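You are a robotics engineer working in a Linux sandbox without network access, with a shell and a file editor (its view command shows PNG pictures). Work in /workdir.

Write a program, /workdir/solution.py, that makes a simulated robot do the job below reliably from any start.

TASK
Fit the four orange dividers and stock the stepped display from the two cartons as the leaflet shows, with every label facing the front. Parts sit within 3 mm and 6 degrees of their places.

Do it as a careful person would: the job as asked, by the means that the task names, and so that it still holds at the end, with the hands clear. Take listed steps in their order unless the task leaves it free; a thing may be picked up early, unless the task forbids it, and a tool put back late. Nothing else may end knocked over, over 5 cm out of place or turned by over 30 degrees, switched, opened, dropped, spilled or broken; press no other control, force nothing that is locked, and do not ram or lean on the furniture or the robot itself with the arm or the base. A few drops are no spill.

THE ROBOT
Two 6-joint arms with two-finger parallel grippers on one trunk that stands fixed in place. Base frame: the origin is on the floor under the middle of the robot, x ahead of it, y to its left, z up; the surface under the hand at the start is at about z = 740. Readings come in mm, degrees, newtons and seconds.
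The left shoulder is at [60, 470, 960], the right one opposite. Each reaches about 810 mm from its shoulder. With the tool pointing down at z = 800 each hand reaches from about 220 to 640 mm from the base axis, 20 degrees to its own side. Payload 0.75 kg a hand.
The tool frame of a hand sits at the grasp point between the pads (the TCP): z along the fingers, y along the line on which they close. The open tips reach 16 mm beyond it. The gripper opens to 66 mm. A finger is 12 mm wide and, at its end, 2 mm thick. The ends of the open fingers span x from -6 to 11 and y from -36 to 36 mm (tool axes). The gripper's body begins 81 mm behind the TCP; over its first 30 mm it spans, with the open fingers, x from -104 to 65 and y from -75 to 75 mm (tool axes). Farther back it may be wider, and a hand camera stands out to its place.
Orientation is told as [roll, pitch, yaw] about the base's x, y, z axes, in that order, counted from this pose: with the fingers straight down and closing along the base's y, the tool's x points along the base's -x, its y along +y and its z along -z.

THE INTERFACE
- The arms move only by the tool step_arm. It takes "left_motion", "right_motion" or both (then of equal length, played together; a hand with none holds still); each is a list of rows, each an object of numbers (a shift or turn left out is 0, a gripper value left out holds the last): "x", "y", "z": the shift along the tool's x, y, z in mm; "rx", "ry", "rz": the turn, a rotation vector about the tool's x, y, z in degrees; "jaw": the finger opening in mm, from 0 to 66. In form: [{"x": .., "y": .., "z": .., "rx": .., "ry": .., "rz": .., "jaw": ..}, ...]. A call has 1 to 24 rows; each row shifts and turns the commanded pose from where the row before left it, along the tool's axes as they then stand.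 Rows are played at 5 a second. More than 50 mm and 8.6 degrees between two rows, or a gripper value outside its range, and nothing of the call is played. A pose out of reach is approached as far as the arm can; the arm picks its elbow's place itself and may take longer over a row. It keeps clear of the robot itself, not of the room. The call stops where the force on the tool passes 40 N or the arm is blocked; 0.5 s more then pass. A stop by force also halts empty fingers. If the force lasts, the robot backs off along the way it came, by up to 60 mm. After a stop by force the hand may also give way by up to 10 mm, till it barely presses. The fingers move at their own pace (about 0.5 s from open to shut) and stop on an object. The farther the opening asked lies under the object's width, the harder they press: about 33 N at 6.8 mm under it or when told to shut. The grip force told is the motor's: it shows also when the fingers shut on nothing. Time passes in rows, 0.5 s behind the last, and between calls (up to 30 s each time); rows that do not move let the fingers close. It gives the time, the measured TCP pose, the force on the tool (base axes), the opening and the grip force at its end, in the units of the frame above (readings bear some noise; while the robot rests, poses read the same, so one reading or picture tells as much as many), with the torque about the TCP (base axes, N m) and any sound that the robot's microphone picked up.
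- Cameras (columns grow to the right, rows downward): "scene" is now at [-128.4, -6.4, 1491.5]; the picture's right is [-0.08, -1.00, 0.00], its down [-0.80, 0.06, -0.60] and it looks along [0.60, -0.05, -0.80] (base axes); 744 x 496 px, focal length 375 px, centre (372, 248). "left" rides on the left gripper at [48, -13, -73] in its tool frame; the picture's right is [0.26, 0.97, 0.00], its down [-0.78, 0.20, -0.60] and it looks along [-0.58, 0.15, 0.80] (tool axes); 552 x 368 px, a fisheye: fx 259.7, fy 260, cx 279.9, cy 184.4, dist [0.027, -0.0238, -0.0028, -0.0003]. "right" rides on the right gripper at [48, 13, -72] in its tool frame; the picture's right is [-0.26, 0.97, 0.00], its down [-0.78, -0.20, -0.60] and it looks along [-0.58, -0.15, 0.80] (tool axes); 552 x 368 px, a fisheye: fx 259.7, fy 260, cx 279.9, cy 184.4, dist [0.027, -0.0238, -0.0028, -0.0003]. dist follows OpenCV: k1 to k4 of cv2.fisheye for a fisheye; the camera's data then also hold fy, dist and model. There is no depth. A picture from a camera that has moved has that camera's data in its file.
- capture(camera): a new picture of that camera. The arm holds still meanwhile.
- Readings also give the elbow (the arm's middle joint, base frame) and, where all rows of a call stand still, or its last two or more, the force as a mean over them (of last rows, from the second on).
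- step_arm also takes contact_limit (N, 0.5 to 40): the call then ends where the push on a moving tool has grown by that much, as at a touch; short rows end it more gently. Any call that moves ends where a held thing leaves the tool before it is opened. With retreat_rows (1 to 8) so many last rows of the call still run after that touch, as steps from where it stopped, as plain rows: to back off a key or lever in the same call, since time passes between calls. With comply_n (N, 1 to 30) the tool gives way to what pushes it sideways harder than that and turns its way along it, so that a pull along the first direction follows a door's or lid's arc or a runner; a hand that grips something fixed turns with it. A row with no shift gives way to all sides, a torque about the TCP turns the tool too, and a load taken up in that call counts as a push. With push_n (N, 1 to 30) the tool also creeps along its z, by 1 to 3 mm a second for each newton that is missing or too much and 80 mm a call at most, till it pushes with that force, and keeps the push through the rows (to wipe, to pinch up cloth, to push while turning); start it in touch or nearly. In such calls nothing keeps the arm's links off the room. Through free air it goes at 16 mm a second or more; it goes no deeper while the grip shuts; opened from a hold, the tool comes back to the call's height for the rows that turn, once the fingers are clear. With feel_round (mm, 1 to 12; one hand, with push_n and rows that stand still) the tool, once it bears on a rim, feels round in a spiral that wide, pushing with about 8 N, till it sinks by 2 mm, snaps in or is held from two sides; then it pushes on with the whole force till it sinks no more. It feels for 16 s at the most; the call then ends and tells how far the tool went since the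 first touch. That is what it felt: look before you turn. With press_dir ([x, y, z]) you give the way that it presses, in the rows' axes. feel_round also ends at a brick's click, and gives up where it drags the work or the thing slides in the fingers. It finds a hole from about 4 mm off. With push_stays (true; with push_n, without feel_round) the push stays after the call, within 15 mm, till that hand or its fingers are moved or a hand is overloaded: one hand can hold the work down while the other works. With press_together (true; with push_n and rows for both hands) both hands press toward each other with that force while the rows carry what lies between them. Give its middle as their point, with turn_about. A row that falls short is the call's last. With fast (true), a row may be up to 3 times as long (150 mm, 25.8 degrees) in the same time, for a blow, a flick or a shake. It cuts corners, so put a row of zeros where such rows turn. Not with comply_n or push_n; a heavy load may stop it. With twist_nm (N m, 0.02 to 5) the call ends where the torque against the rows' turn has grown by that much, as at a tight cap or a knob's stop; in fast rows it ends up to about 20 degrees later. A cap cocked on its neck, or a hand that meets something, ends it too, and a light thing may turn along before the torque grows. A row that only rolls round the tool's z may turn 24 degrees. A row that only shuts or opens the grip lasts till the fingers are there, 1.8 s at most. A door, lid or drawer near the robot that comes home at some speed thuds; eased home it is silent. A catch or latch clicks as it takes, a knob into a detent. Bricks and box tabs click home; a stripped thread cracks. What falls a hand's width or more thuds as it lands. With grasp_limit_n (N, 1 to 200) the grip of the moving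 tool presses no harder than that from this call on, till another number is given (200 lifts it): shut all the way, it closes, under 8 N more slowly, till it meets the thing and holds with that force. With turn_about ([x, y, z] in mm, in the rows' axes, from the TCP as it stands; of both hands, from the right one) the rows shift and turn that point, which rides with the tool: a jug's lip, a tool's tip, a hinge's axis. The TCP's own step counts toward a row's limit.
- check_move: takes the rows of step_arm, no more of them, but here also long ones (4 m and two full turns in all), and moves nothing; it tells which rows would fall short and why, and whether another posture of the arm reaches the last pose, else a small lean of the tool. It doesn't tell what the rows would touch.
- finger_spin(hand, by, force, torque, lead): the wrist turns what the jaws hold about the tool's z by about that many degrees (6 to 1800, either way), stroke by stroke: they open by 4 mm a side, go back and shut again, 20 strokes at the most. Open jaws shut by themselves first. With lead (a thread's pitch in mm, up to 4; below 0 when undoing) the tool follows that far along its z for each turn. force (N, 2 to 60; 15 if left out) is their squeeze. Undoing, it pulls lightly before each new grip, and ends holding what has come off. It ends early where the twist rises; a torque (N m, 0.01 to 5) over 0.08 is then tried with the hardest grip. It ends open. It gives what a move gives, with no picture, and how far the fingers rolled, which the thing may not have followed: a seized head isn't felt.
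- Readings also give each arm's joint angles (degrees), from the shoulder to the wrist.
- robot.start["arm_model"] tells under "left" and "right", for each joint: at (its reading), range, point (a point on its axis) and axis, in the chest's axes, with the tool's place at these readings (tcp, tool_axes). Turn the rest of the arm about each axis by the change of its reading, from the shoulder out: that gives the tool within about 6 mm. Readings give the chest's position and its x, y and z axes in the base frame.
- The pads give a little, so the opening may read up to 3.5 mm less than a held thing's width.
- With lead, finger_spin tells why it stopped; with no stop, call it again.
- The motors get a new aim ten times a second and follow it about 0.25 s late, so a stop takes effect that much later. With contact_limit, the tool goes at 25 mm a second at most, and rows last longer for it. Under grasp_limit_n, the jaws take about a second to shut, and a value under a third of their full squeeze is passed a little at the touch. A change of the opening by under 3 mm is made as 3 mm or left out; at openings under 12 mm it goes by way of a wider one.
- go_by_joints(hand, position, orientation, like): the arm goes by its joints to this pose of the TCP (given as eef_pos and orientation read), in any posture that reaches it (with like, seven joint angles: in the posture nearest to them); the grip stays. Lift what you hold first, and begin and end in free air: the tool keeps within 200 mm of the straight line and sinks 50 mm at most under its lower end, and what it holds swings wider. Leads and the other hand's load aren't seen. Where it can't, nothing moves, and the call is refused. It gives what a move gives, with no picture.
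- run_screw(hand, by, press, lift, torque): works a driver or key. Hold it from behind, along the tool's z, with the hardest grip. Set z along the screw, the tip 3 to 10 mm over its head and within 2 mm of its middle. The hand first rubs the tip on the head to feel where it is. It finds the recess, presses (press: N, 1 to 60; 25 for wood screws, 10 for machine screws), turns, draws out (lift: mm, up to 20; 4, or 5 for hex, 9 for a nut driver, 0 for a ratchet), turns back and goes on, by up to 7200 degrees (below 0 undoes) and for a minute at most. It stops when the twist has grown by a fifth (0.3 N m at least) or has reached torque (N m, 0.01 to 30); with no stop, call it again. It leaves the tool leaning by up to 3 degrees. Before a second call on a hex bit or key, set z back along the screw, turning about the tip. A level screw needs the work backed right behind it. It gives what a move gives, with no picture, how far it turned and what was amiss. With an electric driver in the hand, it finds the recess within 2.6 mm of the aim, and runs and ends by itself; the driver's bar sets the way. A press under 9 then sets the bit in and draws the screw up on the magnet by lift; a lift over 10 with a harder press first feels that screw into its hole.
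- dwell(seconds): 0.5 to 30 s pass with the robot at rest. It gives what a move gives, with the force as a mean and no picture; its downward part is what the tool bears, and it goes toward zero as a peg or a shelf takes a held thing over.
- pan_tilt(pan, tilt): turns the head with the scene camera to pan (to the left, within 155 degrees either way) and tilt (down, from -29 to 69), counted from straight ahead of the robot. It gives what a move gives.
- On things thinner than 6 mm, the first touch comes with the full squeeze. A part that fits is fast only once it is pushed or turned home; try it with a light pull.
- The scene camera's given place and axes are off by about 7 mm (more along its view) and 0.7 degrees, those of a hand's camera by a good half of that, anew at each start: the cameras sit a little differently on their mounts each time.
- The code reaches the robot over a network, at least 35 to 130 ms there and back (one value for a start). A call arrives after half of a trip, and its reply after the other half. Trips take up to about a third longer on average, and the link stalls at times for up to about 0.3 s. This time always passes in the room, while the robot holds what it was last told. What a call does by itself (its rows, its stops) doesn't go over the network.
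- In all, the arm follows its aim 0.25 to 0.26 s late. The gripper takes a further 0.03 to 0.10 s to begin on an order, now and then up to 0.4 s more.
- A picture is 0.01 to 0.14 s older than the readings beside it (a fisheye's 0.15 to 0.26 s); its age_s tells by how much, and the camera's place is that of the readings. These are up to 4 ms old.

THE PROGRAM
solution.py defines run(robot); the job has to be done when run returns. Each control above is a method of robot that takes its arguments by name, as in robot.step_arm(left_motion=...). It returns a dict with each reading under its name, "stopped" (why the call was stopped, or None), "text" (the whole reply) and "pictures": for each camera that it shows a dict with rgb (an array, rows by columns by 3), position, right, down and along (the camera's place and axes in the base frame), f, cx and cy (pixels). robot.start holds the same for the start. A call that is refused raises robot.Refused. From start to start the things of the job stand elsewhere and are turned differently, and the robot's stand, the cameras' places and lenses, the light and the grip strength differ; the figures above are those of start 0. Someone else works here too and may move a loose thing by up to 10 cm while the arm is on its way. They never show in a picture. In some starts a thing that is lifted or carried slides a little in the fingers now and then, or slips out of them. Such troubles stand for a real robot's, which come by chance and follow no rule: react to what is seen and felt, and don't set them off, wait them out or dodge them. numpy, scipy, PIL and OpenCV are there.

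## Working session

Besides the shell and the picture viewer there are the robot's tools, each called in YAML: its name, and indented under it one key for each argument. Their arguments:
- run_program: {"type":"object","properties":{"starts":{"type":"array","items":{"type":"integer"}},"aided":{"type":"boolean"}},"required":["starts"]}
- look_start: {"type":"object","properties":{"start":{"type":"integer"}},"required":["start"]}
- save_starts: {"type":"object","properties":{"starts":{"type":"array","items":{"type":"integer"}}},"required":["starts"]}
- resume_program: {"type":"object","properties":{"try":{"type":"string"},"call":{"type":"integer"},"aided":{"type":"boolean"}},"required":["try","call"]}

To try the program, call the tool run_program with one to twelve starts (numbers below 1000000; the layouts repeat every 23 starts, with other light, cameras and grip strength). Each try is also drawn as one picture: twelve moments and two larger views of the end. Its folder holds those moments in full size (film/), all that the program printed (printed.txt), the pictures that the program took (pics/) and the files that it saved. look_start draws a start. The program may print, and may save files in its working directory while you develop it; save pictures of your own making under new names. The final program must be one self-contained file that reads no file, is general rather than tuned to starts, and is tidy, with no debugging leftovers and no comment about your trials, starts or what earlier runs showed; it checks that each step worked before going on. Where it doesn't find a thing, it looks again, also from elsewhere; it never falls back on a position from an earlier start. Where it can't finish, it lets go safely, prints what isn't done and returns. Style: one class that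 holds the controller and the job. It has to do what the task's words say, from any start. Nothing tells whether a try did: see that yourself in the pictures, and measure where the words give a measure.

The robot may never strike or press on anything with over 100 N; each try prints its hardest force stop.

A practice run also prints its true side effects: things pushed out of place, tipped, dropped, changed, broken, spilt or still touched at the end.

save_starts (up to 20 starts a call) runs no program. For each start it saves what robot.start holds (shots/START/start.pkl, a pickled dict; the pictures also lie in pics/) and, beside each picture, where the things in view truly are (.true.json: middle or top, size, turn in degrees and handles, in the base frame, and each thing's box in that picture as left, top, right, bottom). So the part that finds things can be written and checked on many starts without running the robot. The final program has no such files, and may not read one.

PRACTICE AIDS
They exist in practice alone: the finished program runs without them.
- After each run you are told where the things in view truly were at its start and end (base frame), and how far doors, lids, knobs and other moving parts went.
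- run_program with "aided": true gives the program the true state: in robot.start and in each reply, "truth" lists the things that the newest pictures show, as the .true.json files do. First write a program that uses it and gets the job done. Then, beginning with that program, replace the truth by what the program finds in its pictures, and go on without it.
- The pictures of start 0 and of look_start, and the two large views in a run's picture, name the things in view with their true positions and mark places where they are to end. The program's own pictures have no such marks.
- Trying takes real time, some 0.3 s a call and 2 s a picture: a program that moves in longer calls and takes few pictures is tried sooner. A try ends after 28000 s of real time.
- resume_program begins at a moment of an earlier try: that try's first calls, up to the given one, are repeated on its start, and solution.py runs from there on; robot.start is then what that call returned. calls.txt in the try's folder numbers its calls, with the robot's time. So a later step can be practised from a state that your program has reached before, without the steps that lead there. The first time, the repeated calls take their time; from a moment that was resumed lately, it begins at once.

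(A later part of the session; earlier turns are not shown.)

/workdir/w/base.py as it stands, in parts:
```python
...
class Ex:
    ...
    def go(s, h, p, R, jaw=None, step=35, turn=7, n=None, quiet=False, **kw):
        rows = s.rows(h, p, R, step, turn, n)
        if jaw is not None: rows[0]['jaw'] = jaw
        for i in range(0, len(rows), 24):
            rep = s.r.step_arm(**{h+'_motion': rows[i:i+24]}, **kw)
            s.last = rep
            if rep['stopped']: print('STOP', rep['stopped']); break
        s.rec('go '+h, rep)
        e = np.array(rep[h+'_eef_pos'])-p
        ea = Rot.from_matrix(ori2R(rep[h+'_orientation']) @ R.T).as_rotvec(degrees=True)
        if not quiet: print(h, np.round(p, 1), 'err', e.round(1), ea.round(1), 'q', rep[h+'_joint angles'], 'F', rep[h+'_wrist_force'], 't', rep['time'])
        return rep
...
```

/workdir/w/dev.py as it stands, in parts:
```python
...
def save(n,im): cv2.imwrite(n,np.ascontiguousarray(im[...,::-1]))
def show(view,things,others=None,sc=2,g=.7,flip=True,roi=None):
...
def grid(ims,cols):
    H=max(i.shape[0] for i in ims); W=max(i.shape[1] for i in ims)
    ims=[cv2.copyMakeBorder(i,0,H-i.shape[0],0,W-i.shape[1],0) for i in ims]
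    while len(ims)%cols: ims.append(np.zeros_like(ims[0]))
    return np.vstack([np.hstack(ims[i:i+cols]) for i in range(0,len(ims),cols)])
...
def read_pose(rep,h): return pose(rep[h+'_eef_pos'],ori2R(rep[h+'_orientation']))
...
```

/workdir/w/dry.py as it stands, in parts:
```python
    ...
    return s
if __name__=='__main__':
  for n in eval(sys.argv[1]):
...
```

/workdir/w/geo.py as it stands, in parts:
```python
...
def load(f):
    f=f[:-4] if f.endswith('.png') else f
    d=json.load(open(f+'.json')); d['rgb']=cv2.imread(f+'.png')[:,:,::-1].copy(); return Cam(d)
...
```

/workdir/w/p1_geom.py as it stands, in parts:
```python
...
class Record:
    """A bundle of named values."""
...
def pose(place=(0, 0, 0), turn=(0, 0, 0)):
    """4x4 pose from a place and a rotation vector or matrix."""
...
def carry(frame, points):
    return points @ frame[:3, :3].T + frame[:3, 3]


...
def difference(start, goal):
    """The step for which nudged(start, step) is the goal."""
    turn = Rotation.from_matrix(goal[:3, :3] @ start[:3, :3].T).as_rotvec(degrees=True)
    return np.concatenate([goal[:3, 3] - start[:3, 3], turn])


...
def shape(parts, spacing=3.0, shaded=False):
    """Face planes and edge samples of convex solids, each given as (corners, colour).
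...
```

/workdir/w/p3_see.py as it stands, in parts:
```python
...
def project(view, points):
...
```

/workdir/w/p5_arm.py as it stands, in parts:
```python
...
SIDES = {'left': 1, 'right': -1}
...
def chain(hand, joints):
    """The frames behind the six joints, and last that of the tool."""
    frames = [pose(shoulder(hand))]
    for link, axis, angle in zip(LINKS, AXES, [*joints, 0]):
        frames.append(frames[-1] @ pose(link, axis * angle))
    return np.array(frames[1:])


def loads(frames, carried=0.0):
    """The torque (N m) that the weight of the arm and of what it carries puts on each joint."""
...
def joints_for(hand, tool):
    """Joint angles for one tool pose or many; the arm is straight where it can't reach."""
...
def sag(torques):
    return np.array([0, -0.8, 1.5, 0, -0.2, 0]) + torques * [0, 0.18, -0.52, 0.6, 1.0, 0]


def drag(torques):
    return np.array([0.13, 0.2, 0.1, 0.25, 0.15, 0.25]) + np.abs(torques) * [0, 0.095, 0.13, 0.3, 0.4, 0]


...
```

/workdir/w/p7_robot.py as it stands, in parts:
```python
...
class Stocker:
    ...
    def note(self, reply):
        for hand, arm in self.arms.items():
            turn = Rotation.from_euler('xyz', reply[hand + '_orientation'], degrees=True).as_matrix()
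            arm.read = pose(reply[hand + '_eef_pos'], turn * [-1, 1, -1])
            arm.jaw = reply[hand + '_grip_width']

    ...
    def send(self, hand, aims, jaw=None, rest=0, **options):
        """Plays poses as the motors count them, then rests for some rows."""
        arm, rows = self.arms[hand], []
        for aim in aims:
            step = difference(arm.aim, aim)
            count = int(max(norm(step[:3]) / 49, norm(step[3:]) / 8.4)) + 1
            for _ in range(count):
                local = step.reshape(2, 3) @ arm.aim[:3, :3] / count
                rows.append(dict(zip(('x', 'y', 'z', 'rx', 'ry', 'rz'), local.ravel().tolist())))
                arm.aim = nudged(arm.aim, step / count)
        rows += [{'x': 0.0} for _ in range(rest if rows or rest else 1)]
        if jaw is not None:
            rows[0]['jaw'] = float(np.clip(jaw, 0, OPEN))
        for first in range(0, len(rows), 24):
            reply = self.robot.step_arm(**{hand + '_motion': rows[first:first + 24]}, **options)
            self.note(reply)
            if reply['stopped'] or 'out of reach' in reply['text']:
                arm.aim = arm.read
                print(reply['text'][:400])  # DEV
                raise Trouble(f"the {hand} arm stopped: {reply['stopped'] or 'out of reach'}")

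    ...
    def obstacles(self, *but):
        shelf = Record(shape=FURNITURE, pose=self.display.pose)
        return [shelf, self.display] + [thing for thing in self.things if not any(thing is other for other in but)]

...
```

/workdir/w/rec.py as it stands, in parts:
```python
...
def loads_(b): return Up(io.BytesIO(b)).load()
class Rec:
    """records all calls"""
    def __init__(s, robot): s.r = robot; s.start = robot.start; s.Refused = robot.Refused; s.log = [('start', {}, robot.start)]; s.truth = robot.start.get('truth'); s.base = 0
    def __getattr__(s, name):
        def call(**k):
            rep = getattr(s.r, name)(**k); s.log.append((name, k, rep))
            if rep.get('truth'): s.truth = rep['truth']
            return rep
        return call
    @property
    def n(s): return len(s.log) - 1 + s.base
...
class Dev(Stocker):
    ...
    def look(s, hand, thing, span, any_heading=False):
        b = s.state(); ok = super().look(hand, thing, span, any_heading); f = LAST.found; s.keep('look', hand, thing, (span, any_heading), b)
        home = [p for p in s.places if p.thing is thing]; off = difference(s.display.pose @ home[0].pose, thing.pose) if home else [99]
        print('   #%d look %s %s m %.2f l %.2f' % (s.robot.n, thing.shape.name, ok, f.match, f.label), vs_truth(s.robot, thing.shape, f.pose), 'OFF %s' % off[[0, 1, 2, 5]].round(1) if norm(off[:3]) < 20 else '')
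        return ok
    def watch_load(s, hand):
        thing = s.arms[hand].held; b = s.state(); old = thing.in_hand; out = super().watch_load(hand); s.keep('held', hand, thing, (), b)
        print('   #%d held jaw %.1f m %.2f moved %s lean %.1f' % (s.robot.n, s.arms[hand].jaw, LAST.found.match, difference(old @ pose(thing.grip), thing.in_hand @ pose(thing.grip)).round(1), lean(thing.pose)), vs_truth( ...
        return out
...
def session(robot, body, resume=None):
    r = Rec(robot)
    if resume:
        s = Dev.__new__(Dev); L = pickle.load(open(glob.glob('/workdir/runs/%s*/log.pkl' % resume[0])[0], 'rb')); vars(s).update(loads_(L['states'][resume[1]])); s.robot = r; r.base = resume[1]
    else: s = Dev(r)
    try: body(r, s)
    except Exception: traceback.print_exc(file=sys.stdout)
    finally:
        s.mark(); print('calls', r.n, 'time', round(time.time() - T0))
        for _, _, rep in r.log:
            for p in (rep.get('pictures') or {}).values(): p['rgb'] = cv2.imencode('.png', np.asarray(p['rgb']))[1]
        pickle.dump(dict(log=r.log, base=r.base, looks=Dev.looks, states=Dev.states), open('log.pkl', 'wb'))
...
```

View /workdir/runs/010_start0/film.png

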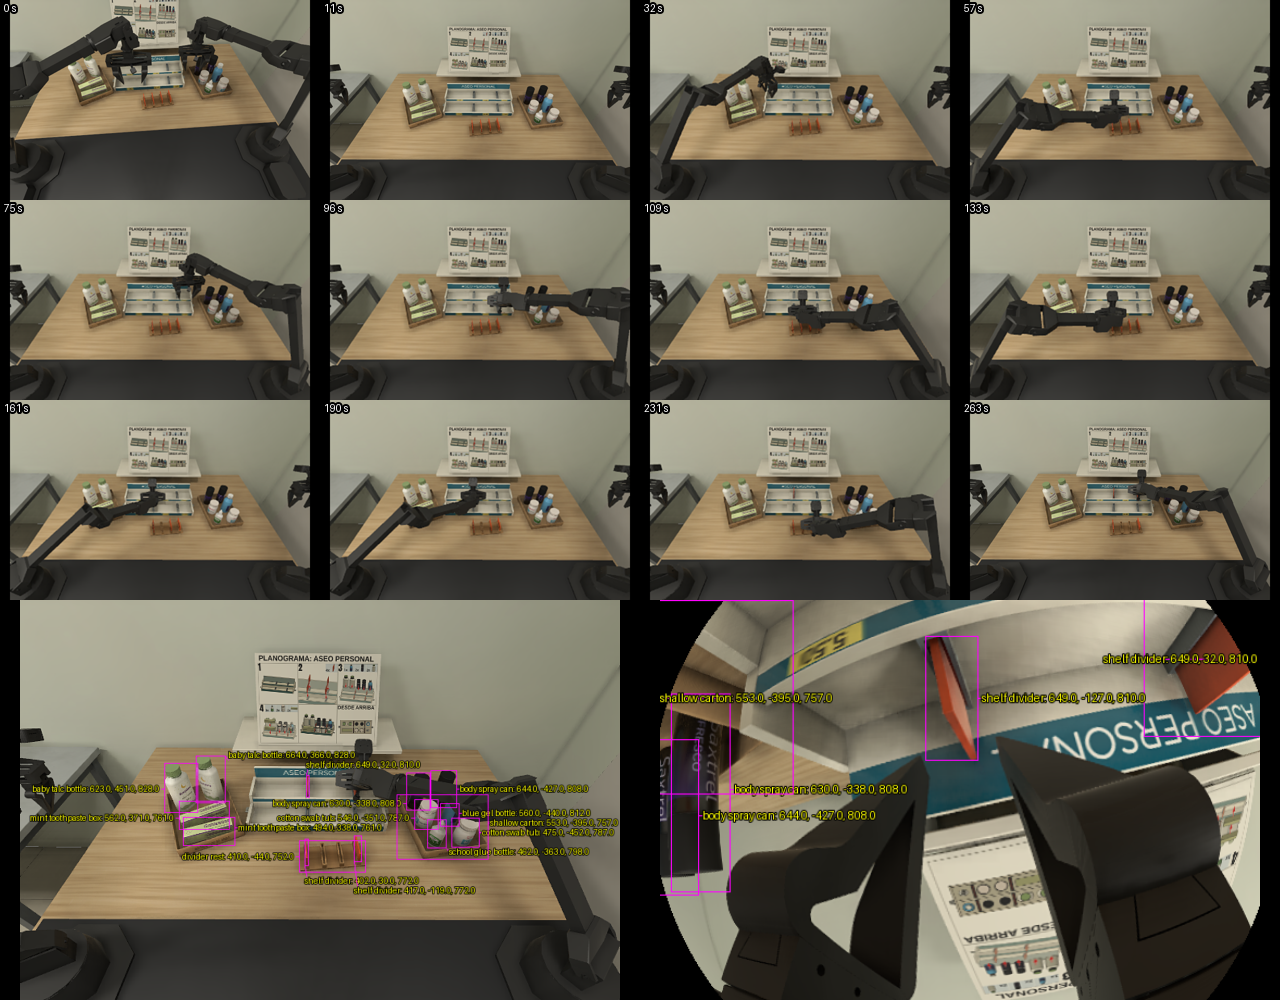

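```bash
cd /workdir/w; export OMP_NUM_THREADS=1 OPENBLAS_NUM_THREADS=1
cat >> dev.py <<'E'
_src=open(os.path.dirname(os.path.abspath(__file__))+'/rec.py').read()
exec(_src[:_src.index('class Rec:')])
def runlog(run):
    L=pickle.load(open(glob.glob(f'/workdir/runs/{run}*/log.pkl')[0],'rb'))
    return L
def picture(L,n):
    k,a,rep=L['log'][n-L.get('base',0)]; p=dict(rep['pictures'][a['camera']])
    if p['rgb'].ndim<3: p['rgb']=cv2.imdecode(p['rgb'],1)
    return a['camera'],p
def revive(L,state,n=None):
    s=Stocker.__new__(Stocker); vars(s).update(loads_(state)); s.robot=Record(capture=lambda camera:{'pictures':{camera:picture(L,n)[1]}}); s.trace=lambda *a:None
    return s
def aims_of(L):
    """per step_arm call: hand, commanded joints per row, read joints after"""
    log=L['log']; out=[]
    if L.get('base'): st=loads_(L['states'][min(L['states'])]); aim={h:st['arms'][h].aim for h in SIDES}
    else: aim={h:read_pose(log[0][2],h) for h in SIDES}
    for n,(k,a,rep) in enumerate(log):
        if k!='step_arm': continue
        for h in SIDES:
            if h+'_motion' in a:
                P=[]
                for r in a[h+'_motion']: aim[h]=aim[h]@pose([r.get(c,0) for c in 'xyz'],[r.get(c,0) for c in('rx','ry','rz')]); P.append(aim[h])
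                out.append(Record(n=n+L.get('base',0),hand=h,cmd=joints_for(h,np.array(P)),q=np.array(rep[h+'_joint angles'])[[0,1,3,4,5,6]],read=joints_for(h,read_pose(rep,h)),jaw=rep[h+'_grip_width'],stopped=rep['stopped'],force=np.array(rep[h+'_wrist_force']),time=rep['time'],text=rep['text']))
    return out
E
cat > t.py <<'E'
from dev import *
L=runlog(sys.argv[1]); A=aims_of(L); prev={}
for c in A:
    q=prev.get(c.hand,c.read).copy(); q0=q.copy()
    for cmd in c.cmd:
        t=loads(chain(c.hand,cmd)); q=np.clip(q,cmd+sag(t)-drag(t),cmd+sag(t)+drag(t))
    if c.n>=int(sys.argv[2]): print('%3d %s %2d'%(c.n,c.hand[0],len(c.cmd)),c.read.round(0),'moved',(c.read-q0).round(1),'q-cmd',(c.read-c.cmd[-1]).round(1),'err',(c.read-q).round(1),'tau',t[1:5].round(1))
    prev[c.hand]=c.read
E
python3 t.py 010 54
```

```text
 55 r 24 [-24. -14. 108.  -1.  85. -24.] moved [ -86.4  -59.6   32.2   70.1   35.6 -129.3] q-cmd [-0.3  0.4  0.2  0.6 -0.2 -0.2] err [-0.4  0.3  0.9  0.9  0.1 -0.4] tau [ 2.7  3.2 -0.   0.1]
 56 r 24 [55. 38. 74. -3. 66. -5.] moved [ 79.1  51.3 -33.7  -2.  -19.1  19.5] q-cmd [-0.1 -0.3  0.5 -0.4 -0.1  0.1] err [ 0.1  0.   0.  -0.6 -0.2  0.4] tau [7.7 3.  0.  0.1]
 57 r  1 [55. 38. 74. -3. 66. -5.] moved [ 0.   0.  -0.1  0.   0.   0. ] q-cmd [-0.  -0.3  0.4 -0.4 -0.1  0.1] err [ 0.   0.  -0.  -0.1  0.   0. ] tau [7.7 3.  0.  0.1]
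 59 r 22 [-24. -13. 107.  -1.  85. -25.] moved [-79.3 -51.2  33.3   1.7  19.3 -20.2] q-cmd [-0.5  0.6 -0.1  0.8 -0.2 -0.9] err [-0.6  0.5  0.6  1.1  0.1 -1.1] tau [ 2.7  3.2 -0.   0.1]
 60 l 24 [-68.  42.  75.  61.  73. -98.] moved [ -92.9   54.9  -33.2   58.8  -11.5 -124.9] q-cmd [-0.1 -0.2  0.4 -0.5 -0.1  0.1] err [-0.2  0.1 -0.1  0.2  0.1 -0.2] tau [ 7.8  2.8 -0.5 -0.2]
 61 l  5 [ -81.   50.   70.   69.   71. -115.] moved [-12.7   7.7  -4.8   8.6  -1.6 -17.3] q-cmd [ 0.1 -0.2  0.2 -0.   0.1  0.1] err [-0.   0.1 -0.4  0.7  0.3 -0.2] tau [ 8.3  2.8 -0.5 -0.3]
 62 l  7 [ -81.   55.   69.   71.   70. -119.] moved [-0.   5.4 -1.2  1.2 -1.5 -4.1] q-cmd [-0.1 -0.1 -0.1 -0.2  0.4  0.2] err [-0.   0.2 -0.6  0.5  0.6 -0. ] tau [ 8.4  2.6 -0.5 -0.3]
 64 l 12 [ -76.   59.   67.   73.   65. -119.] moved [ 5.1  3.7 -2.4  2.9 -5.3  0.7] q-cmd [-0.1 -0.4  0.3 -0.3 -0.  -0.3] err [ 0.1 -0.2 -0.3  0.4  0.2 -0. ] tau [ 8.6  2.7 -0.5 -0.3]
 65 l 10 [ -76.   59.   68.   74.   64. -121.] moved [-0.1  0.1  1.7  1.  -0.3 -1.9] q-cmd [-0.3 -0.4  0.3 -0.1  0.3 -0.1] err [-0.2 -0.1 -0.3  0.6  0.5  0.1] tau [ 8.6  2.6 -0.5 -0.3]
 66 l  9 [ -76.   59.   69.   74.   64. -121.] moved [ 0.2 -0.   0.4  0.  -0.4 -0.3] q-cmd [-0.2 -0.5  0.1 -0.4  0.1  0.2] err [-0.1 -0.2 -0.5  0.3  0.4  0.4] tau [ 8.6  2.6 -0.5 -0.3]
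 67 l  7 [ -75.   59.   69.   75.   63. -121.] moved [ 0.1 -0.   0.1  0.2 -0.3 -0.1] q-cmd [-0.1 -0.5  0.2 -0.2 -0.2  0.1] err [ 0.  -0.2  0.1  0.2  0.  -0.1] tau [ 8.6  2.6 -0.5 -0.3]
 68 l  6 [ -76.   53.   70.   74.   65. -117.] moved [-0.1 -6.   1.4 -1.   1.2  3.5] q-cmd [ 0.1  1.5 -0.2  0.1 -0.5 -0.3] err [-0.1 -0.2  0.2 -0.   0.2 -0. ] tau [ 8.4  2.8 -0.5 -0.3]
 69 l  4 [ -76.   47.   70.   72.   67. -112.] moved [-0.1 -5.4 -0.  -1.6  1.9  4.9] q-cmd [ 0.   1.5 -0.2 -0.3 -0.2  0. ] err [-0.1 -0.1 -0.  -0.4  0.4  0.3] tau [ 8.2  2.9 -0.5 -0.2]
 70 l 14 [-50.  62.  43.  66.  45. -82.] moved [ 25.4  14.9 -27.4  -5.9 -21.3  30.1] q-cmd [-0.2  0.  -0.1 -0.7  0.2 -0. ] err [-0.1  0.2 -0.3 -0.8  0.2  0.2] tau [ 9.5  3.4 -0.4  0.1]
 71 l  6 [-50.  64.  44.  68.  44. -84.] moved [ 0.   1.6  1.1  1.8 -0.8 -1.7] q-cmd [-0.3  0.1 -0.3 -1.   0.   0.6] err [-0.2  0.3  0.4 -0.4  0.   0.3] tau [ 9.5  3.4 -0.4  0. ]
 73 l  9 [-50.  67.  41.  71.  44. -88.] moved [ 0.   2.8 -2.1  3.  -1.  -3.8] q-cmd [-0.3 -0.6 -0.4 -1.   0.2  0.8] err [-0.1 -0.5 -0.6 -0.3  0.3  0.5] tau [ 9.6  3.4 -0.4 -0. ]
 74 l 10 [-50.  66.  44.  72.  43. -90.] moved [ 0.5 -0.6  2.1  1.3 -0.4 -1.9] q-cmd [ 0.  -0.  -0.7 -0.9  0.4  0.5] err [ 0.1  0.1 -1.  -0.3  0.5  0.3] tau [ 9.5  3.3 -0.4 -0. ]
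 75 l 10 [-50.  66.  44.  72.  43. -90.] moved [-0.1 -0.1  0.4  0.2 -0.1 -0.1] q-cmd [ 0.2  0.1 -0.8 -1.   0.2  0.8] err [ 0.   0.3 -1.1 -0.3  0.3  0.6] tau [ 9.5  3.3 -0.4 -0. ]
 76 l 10 [-50.  65.  45.  73.  43. -90.] moved [-0.6 -1.   0.7  0.4  0.1  0.1] q-cmd [-0.2 -0.8 -0.3 -0.7  0.3  1.1] err [-0.3 -0.6 -0.6 -0.1  0.3  0.9] tau [ 9.5  3.3 -0.4 -0. ]
 77 l 10 [-50.  66.  45.  72.  43. -90.] moved [ 0.6  0.5 -0.2 -0.5 -0.1 -0.4] q-cmd [-0.1  0.1 -1.3 -1.6  0.5  1.1] err [ 0.   0.3 -1.6 -0.9  0.6  0.9] tau [ 9.5  3.3 -0.4 -0. ]
 78 l 10 [-50.  66.  44.  72.  43. -90.] moved [ 0.   0.6 -0.3 -0.3 -0.2  0.5] q-cmd [-0.   0.7 -1.5 -1.8  0.3  1.6] err [ 0.   0.9 -1.8 -1.2  0.3  1.4] tau [ 9.5  3.3 -0.4 -0. ]
 79 l  3 [-50.  66.  44.  72.  43. -90.] moved [ 0.  -0.   0.   0.2 -0.1 -0.2] q-cmd [ 0.   0.7 -1.5 -1.7  0.1  1.4] err [ 0.  -0.  -0.7 -1.   0.2  1.2] tau [ 9.5  3.3 -0.4 -0. ]
 80 l  9 [-54.  56.  60.  78.  44. -99.] moved [ -3.8 -10.4  15.7   5.6   1.5  -9.5] q-cmd [-0.1  1.8 -0.5 -0.6 -0.1 -0.1] err [-0.2 -0.1  0.2  0.   0.4 -0.4] tau [ 9.   3.2 -0.4 -0.1]
 82 l  6 [ -55.   57.   62.   87.   47. -108.] moved [-1.4  1.5  2.2  9.1  2.5 -8.8] q-cmd [ 0.   0.  -1.  -1.  -0.1  0.4] err [-0.1  0.3 -0.4 -0.4  0.6  0.2] tau [ 9.   3.1 -0.4 -0.2]
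 84 l 12 [-51.  67.  46.  81.  43. -98.] moved [  4.    9.7 -15.9  -5.4  -3.4   9.6] q-cmd [-0.2  0.  -0.1 -0.8 -0.3  0.2] err [-0.1  0.2 -0.5 -0.9 -0.2  0.4] tau [ 9.5  3.3 -0.4 -0.1]
 85 l  9 [ -51.   66.   48.   83.   43. -100.] moved [ 0.3 -0.5  1.5  1.2 -0.3 -1.3] q-cmd [-0.2 -0.1  0.2 -0.4 -0.1 -0.1] err [-0.1  0.1 -0.2 -0.6 -0.   0.2] tau [ 9.5  3.3 -0.4 -0.1]
 86 l  7 [ -51.   66.   48.   83.   43. -100.] moved [ 0.   0.1 -0.1  0.1  0.1 -0.2] q-cmd [-0.2 -0.1  0.  -0.4 -0.1 -0.3] err [-0.   0.1 -0.1  0.1  0.1 -0.2] tau [ 9.5  3.3 -0.4 -0.1]
 87 l  6 [-51.  61.  49.  79.  43. -95.] moved [-0.1 -5.1  1.5 -3.9  0.2  5.3] q-cmd [-0.   2.1 -0.8 -0.9 -0.6  0.5] err [-0.1  0.1 -0.  -1.1 -0.1  0.8] tau [ 9.3  3.4 -0.4 -0.1]
 88 l  5 [-51.  63.  46.  77.  44. -92.] moved [ 0.1  1.3 -2.8 -1.7  0.6  2.4] q-cmd [-0.1  0.  -0.2 -1.1 -0.7  0.6] err [ 0.   0.2 -0.4 -1.2 -0.2  0.8] tau [ 9.4  3.4 -0.4 -0.1]
 89 l  5 [-51.  64.  46.  79.  44. -95.] moved [-0.   1.8 -0.6  1.8  0.2 -2.4] q-cmd [-0.1  0.2 -0.6 -1.3 -0.1  0.7] err [-0.   0.4 -0.6 -0.7  0.2  0.4] tau [ 9.5  3.3 -0.4 -0.1]
 91 l  9 [-51.  67.  44.  82.  43. -97.] moved [-0.1  2.5 -1.2  2.6 -0.6 -2.4] q-cmd [-0.3 -0.5 -1.1 -1.4  0.4  1.8] err [-0.2 -0.3 -1.4 -0.7  0.5  1.5] tau [ 9.5  3.3 -0.4 -0.1]
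 92 l 10 [-51.  66.  48.  83.  43. -99.] moved [ 0.  -1.3  3.1  1.7 -0.4 -2. ] q-cmd [-0.5 -0.7 -0.2 -0.9  0.4  1.5] err [-0.3 -0.5 -0.6 -0.2  0.5  1.2] tau [ 9.5  3.3 -0.4 -0.1]
 93 l 10 [ -51.   66.   48.   84.   43. -100.] moved [ 0.1 -0.   0.1  0.3 -0.1 -0.6] q-cmd [-0.6 -0.6 -0.5 -0.8  0.5  1.1] err [-0.4 -0.4 -0.8 -0.2  0.6  0.8] tau [ 9.5  3.3 -0.4 -0.1]
 94 l 10 [ -50.   65.   48.   83.   43. -100.] moved [ 0.4 -0.1 -0.  -0.2 -0.2  0. ] q-cmd [-0.3 -0.4 -1.1 -1.4  0.4  1.5] err [-0.2 -0.2 -1.4 -0.7  0.5  1.2] tau [ 9.5  3.3 -0.4 -0.1]
 95 l 10 [ -50.   65.   48.   84.   43. -101.] moved [-0.  -0.3  0.9  1.  -0.2 -1. ] q-cmd [-0.3 -0.5 -0.6 -0.6  0.2  0.7] err [-0.1 -0.3 -0.9  0.   0.3  0.5] tau [ 9.4  3.3 -0.4 -0.2]
 96 l 10 [ -51.   66.   49.   83.   43. -101.] moved [-0.3  0.4  0.2 -0.8  0.2 -0.2] q-cmd [-0.5 -0.  -0.6 -1.5  0.2  0.7] err [-0.4  0.2 -0.9 -0.9  0.4  0.4] tau [ 9.4  3.2 -0.4 -0.2]
 97 l  3 [ -50.   66.   49.   83.   43. -101.] moved [ 0.2 -0.   0.1 -0.1 -0.   0.1] q-cmd [-0.3 -0.1 -0.5 -1.6  0.2  0.8] err [-0.2 -0.   0.1 -1.   0.4  0.5] tau [ 9.4  3.2 -0.4 -0.2]
 98 l  9 [ -55.   56.   64.   88.   45. -110.] moved [-4.2 -9.8 15.4  4.8  2.6 -9.1] q-cmd [-0.1  1.6 -0.3 -0.9 -0.3  0.4] err [-0.2 -0.3  0.3 -0.3  0.4  0.1] tau [ 8.9  3.1 -0.4 -0.2]
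100 l 18 [-59.  46.  58.   3.  62.   4.] moved [ -4.2  -9.9  -6.5 -85.7  17.  113.7] q-cmd [ 0.   1.3  0.6 -0.1 -0.2 -0.1] err [-0.1 -0.4  0.2 -0.3  0.   0.2] tau [ 8.5  3.3 -0.   0.3]
101 l  7 [-59.  50.  60.   2.  57.   4.] moved [-0.   3.8  2.5 -0.3 -5.8  0.3] q-cmd [-0.1 -0.3 -0.5 -0.3  0.5  0.2] err [-0.   0.   0.1 -0.3  0.2  0.3] tau [ 8.6  3.1 -0.   0.2]
103 l 10 [-56.  50.  58.  -3.  58.  29.] moved [ 3.2  0.8 -1.9 -5.4  1.9 25.1] q-cmd [-0.2 -0.6  0.7 -0.3 -0.4 -0.2] err [-0.1 -0.3  0.4 -0.6 -0.2  0.1] tau [8.7 3.1 0.1 0.2]
105 l 24 [ 24. -13. 107.   2.  85.  27.] moved [ 80.1 -63.1  49.1   5.5  26.8  -2.8] q-cmd [ 0.9  1.1  0.4 -1.4 -0.5  1. ] err [ 1.   1.   1.1 -1.1 -0.2  0.8] tau [ 2.7  3.2 -0.   0.1]
106 r 24 [ 65.  32. 103. -71.  41. 113.] moved [ 89.5  45.1  -4.1 -70.  -44.4 138. ] q-cmd [-0.2 -0.4  0.2 -0.1  0.6 -0.2] err [-0.   0.  -0.5 -0.7  0.8  0.1] tau [ 6.7  2.5  0.3 -0.2]
107 r  5 [ 67.  33. 103. -73.  40. 116.] moved [ 1.8  0.9 -0.1 -1.7 -0.9  3. ] q-cmd [-0.1 -0.3  0.1 -0.5  0.6  0.2] err [ 0.1  0.1 -0.1 -1.   0.8  0.4] tau [ 6.8  2.4  0.3 -0.2]
109 r 11 [ 63.  40.  98. -75.  37. 117.] moved [-3.9  7.2 -5.  -2.5 -2.8  1. ] q-cmd [-0.  -0.4  0.3 -0.2  0.4 -0.1] err [-0.1 -0.1 -0.3 -0.7  0.6  0.2] tau [ 7.3  2.4  0.3 -0.2]
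110 r  9 [ 63.  40.  98. -76.  37. 117.] moved [ 0.   0.2  0.4 -0.4 -0.3  0.5] q-cmd [-0.1 -0.5  0.2  0.1  0.3 -0.6] err [-0.2 -0.1 -0.5 -0.4  0.5 -0.4] tau [ 7.3  2.4  0.3 -0.2]
111 r  7 [ 63.  40.  98. -76.  37. 117.] moved [-0.1 -0.  -0.  -0.  -0.1 -0.3] q-cmd [-0.2 -0.5  0.2  0.1  0.2 -0.9] err [-0.1 -0.1 -0.  -0.   0.4 -0.6] tau [ 7.3  2.4  0.3 -0.2]
112 r  6 [ 63.  34.  98. -69.  39. 108.] moved [-0.  -5.8 -0.1  6.7  2.1 -8.6] q-cmd [-0.1  1.4 -0.3  0.1  0.2 -0.5] err [-0.   0.  -0.1  0.3  0.7 -0.8] tau [ 7.   2.6  0.3 -0.2]
113 r  4 [ 63.  29.  97. -63.  43. 100.] moved [ 0.1 -5.3 -1.5  6.5  3.4 -8.5] q-cmd [ 0.1  1.5  0.  -0.3  0.6  0.1] err [ 0.1  0.2 -0.5 -0.1  1.  -0.1] tau [ 6.7  2.9  0.4 -0.1]
114 r 14 [ 39.  53.  52. -41.  41.  60.] moved [-24.3  24.6 -44.5  21.7  -1.7 -40.3] q-cmd [ 0.2  0.3 -0.9  0.5  0.7 -0.8] err [ 0.   0.5 -1.2  0.7  0.4 -1.1] tau [9.1 3.4 0.3 0.3]
115 r  6 [ 39.  54.  54. -43.  39.  62.] moved [-0.2  0.6  2.1 -2.  -1.7  2.4] q-cmd [ 0.1 -0.2 -1.   0.9  0.3 -1.1] err [-0.   0.  -0.2  0.4  0.  -0.9] tau [9.1 3.3 0.3 0.2]
117 r  9 [ 39.  56.  55. -47.  37.  66.] moved [ 0.2  1.8  0.2 -4.1 -2.2  4.4] q-cmd [ 0.3 -1.3 -1.  -0.3  0.8 -0.5] err [ 0.2 -1.  -0.3 -0.8  0.5 -0.2] tau [9.2 3.3 0.3 0.2]
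118 r  9 [ 39.  55.  56. -47.  37.  66.] moved [-0.  -0.6  1.2  0.1 -0.1 -0.1] q-cmd [ 0.4 -1.4 -0.8  0.3  1.1 -1.1] err [ 0.2 -1.2 -0.1 -0.2  0.8 -0.9] tau [9.1 3.3 0.3 0.2]
119 r  9 [ 38.  55.  55. -47.  36.  67.] moved [-0.2  0.3 -0.5 -0.3 -0.4  0.5] q-cmd [ 0.3 -1.2 -0.6 -0.1  0.6 -0.4] err [ 0.2 -1.  -0.  -0.6  0.4 -0.2] tau [9.1 3.3 0.3 0.2]
120 r  9 [ 38.  56.  57. -47.  36.  67.] moved [-0.1  0.3  1.3  0.3 -0.4  0.2] q-cmd [ 0.2 -0.6 -0.6  0.5  0.5 -0.6] err [ 0.1 -0.3  0.2  0.   0.3 -0.4] tau [9.1 3.3 0.3 0.2]
121 r  3 [ 38.  56.  57. -47.  36.  67.] moved [-0.1  0.4 -0.1 -0.  -0.2 -0.1] q-cmd [ 0.1 -0.2 -0.6  0.5  0.3 -0.7] err [-0.1  0.1 -0.1  0.   0.1 -0.5] tau [9.1 3.3 0.3 0.2]
122 r  9 [ 41.  45.  69. -50.  35.  73.] moved [  2.6 -10.8  12.8  -3.5  -0.3   5.7] q-cmd [-0.1  1.2 -0.1  0.1 -0.4 -0. ] err [ 0.1 -0.5  0.7 -0.5 -0.2  0.2] tau [8.4 3.3 0.3 0.2]
```

```bash
cd /workdir/w; export OMP_NUM_THREADS=1 OPENBLAS_NUM_THREADS=1
cat > see.py <<'E'
from dev import *
def replay(L,k):
    """redo a look; returns stocker, thing, view, found"""
    global locate, locate_held
    import dev
    s=revive(L,k['state'],k['n']); t=s.things[k['index']]; got=Record()
    a,b=dev.locate,dev.locate_held
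    def w(f):
        def g(view,*x): got.view=view; got.found=f(view,*x); return got.found
        return g
    dev.locate,dev.locate_held=w(a),w(b); got.before=t.pose
    try: got.ok=s.look(k['hand'],t,*k['args']) if k['kind']=='look' else s.watch_load(k['hand'])
    finally: dev.locate,dev.locate_held=a,b
    return s,t,got
def draw(s,t,got,sc=2,size=150,text=''):
    v=got.view; c=project(v,carry(got.found.pose,t.shape.middle)); x=int(np.clip(c[0]-size,0,552-2*size)); y=int(np.clip(c[1]-size,0,368-2*size)) if size<184 else 0
    im=show(v,[got.found],s.obstacles(t)+v.blockers,sc,roi=(x,y,x+2*size,y+2*size)); cv2.putText(im,text,(4,16),0,.55,(255,255,0),2); return im
if __name__=='__main__':
    L=runlog(sys.argv[1]); ims=[]; want=eval(sys.argv[2]); size=int(sys.argv[3]) if len(sys.argv)>3 else 120
    for k in L['looks']:
        if k['n'] in want:
            s,t,got=replay(L,k); f=got.found; ims.append(draw(s,t,got,240/size,size,'%d %s m%.2f l%.2f'%(k['n'],k['kind'],f.match,getattr(f,'label',0))))
            print(k['n'],difference(got.before,f.pose),np.sqrt(np.diag(f.doubt)))
    save('a.png',grid(ims,min(3,len(ims))))
E
python3 see.py 010 "(58,63,72,81,102,104,108,116,123)" 100
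```

```text
58 [-1.58  1.88 -0.23 -0.    0.    0.27] [0.7  0.75 1.22 0.2  0.2  0.52]
63 [ 3.19 -0.35 -0.13  0.02  0.   -0.45] [4.53 1.17 0.74 0.2  0.2  0.45]
72 [237.55  46.07  61.77   0.86   0.44  -7.3 ] [1.51 0.31 0.83 0.45 1.6  0.53]
81 [-5.57 -1.07 -0.57 -0.    0.    0.26] [4.7  0.56 0.65 0.2  0.2  0.51]
102 [-2.2  -3.98  0.17  0.01  0.   -3.45] [1.51 2.36 1.16 0.2  0.2  2.39]
104 [-1.42 -5.36 -0.07  0.   -0.   -1.25] [0.32 0.87 0.54 0.2  0.2  1.27]
108 [-2.53  0.56  0.42  0.    0.   -0.73] [2.89 0.27 1.09 0.19 0.2  0.41]
116 [238.55 -55.04  64.17  -0.13   0.41  -4.41] [1.88 0.16 0.47 0.75 0.88 0.48]
123 [-1.58  1.75  0.02 -0.   -0.   -0.8 ] [3.73 0.45 1.12 0.2  0.2  0.46]
```

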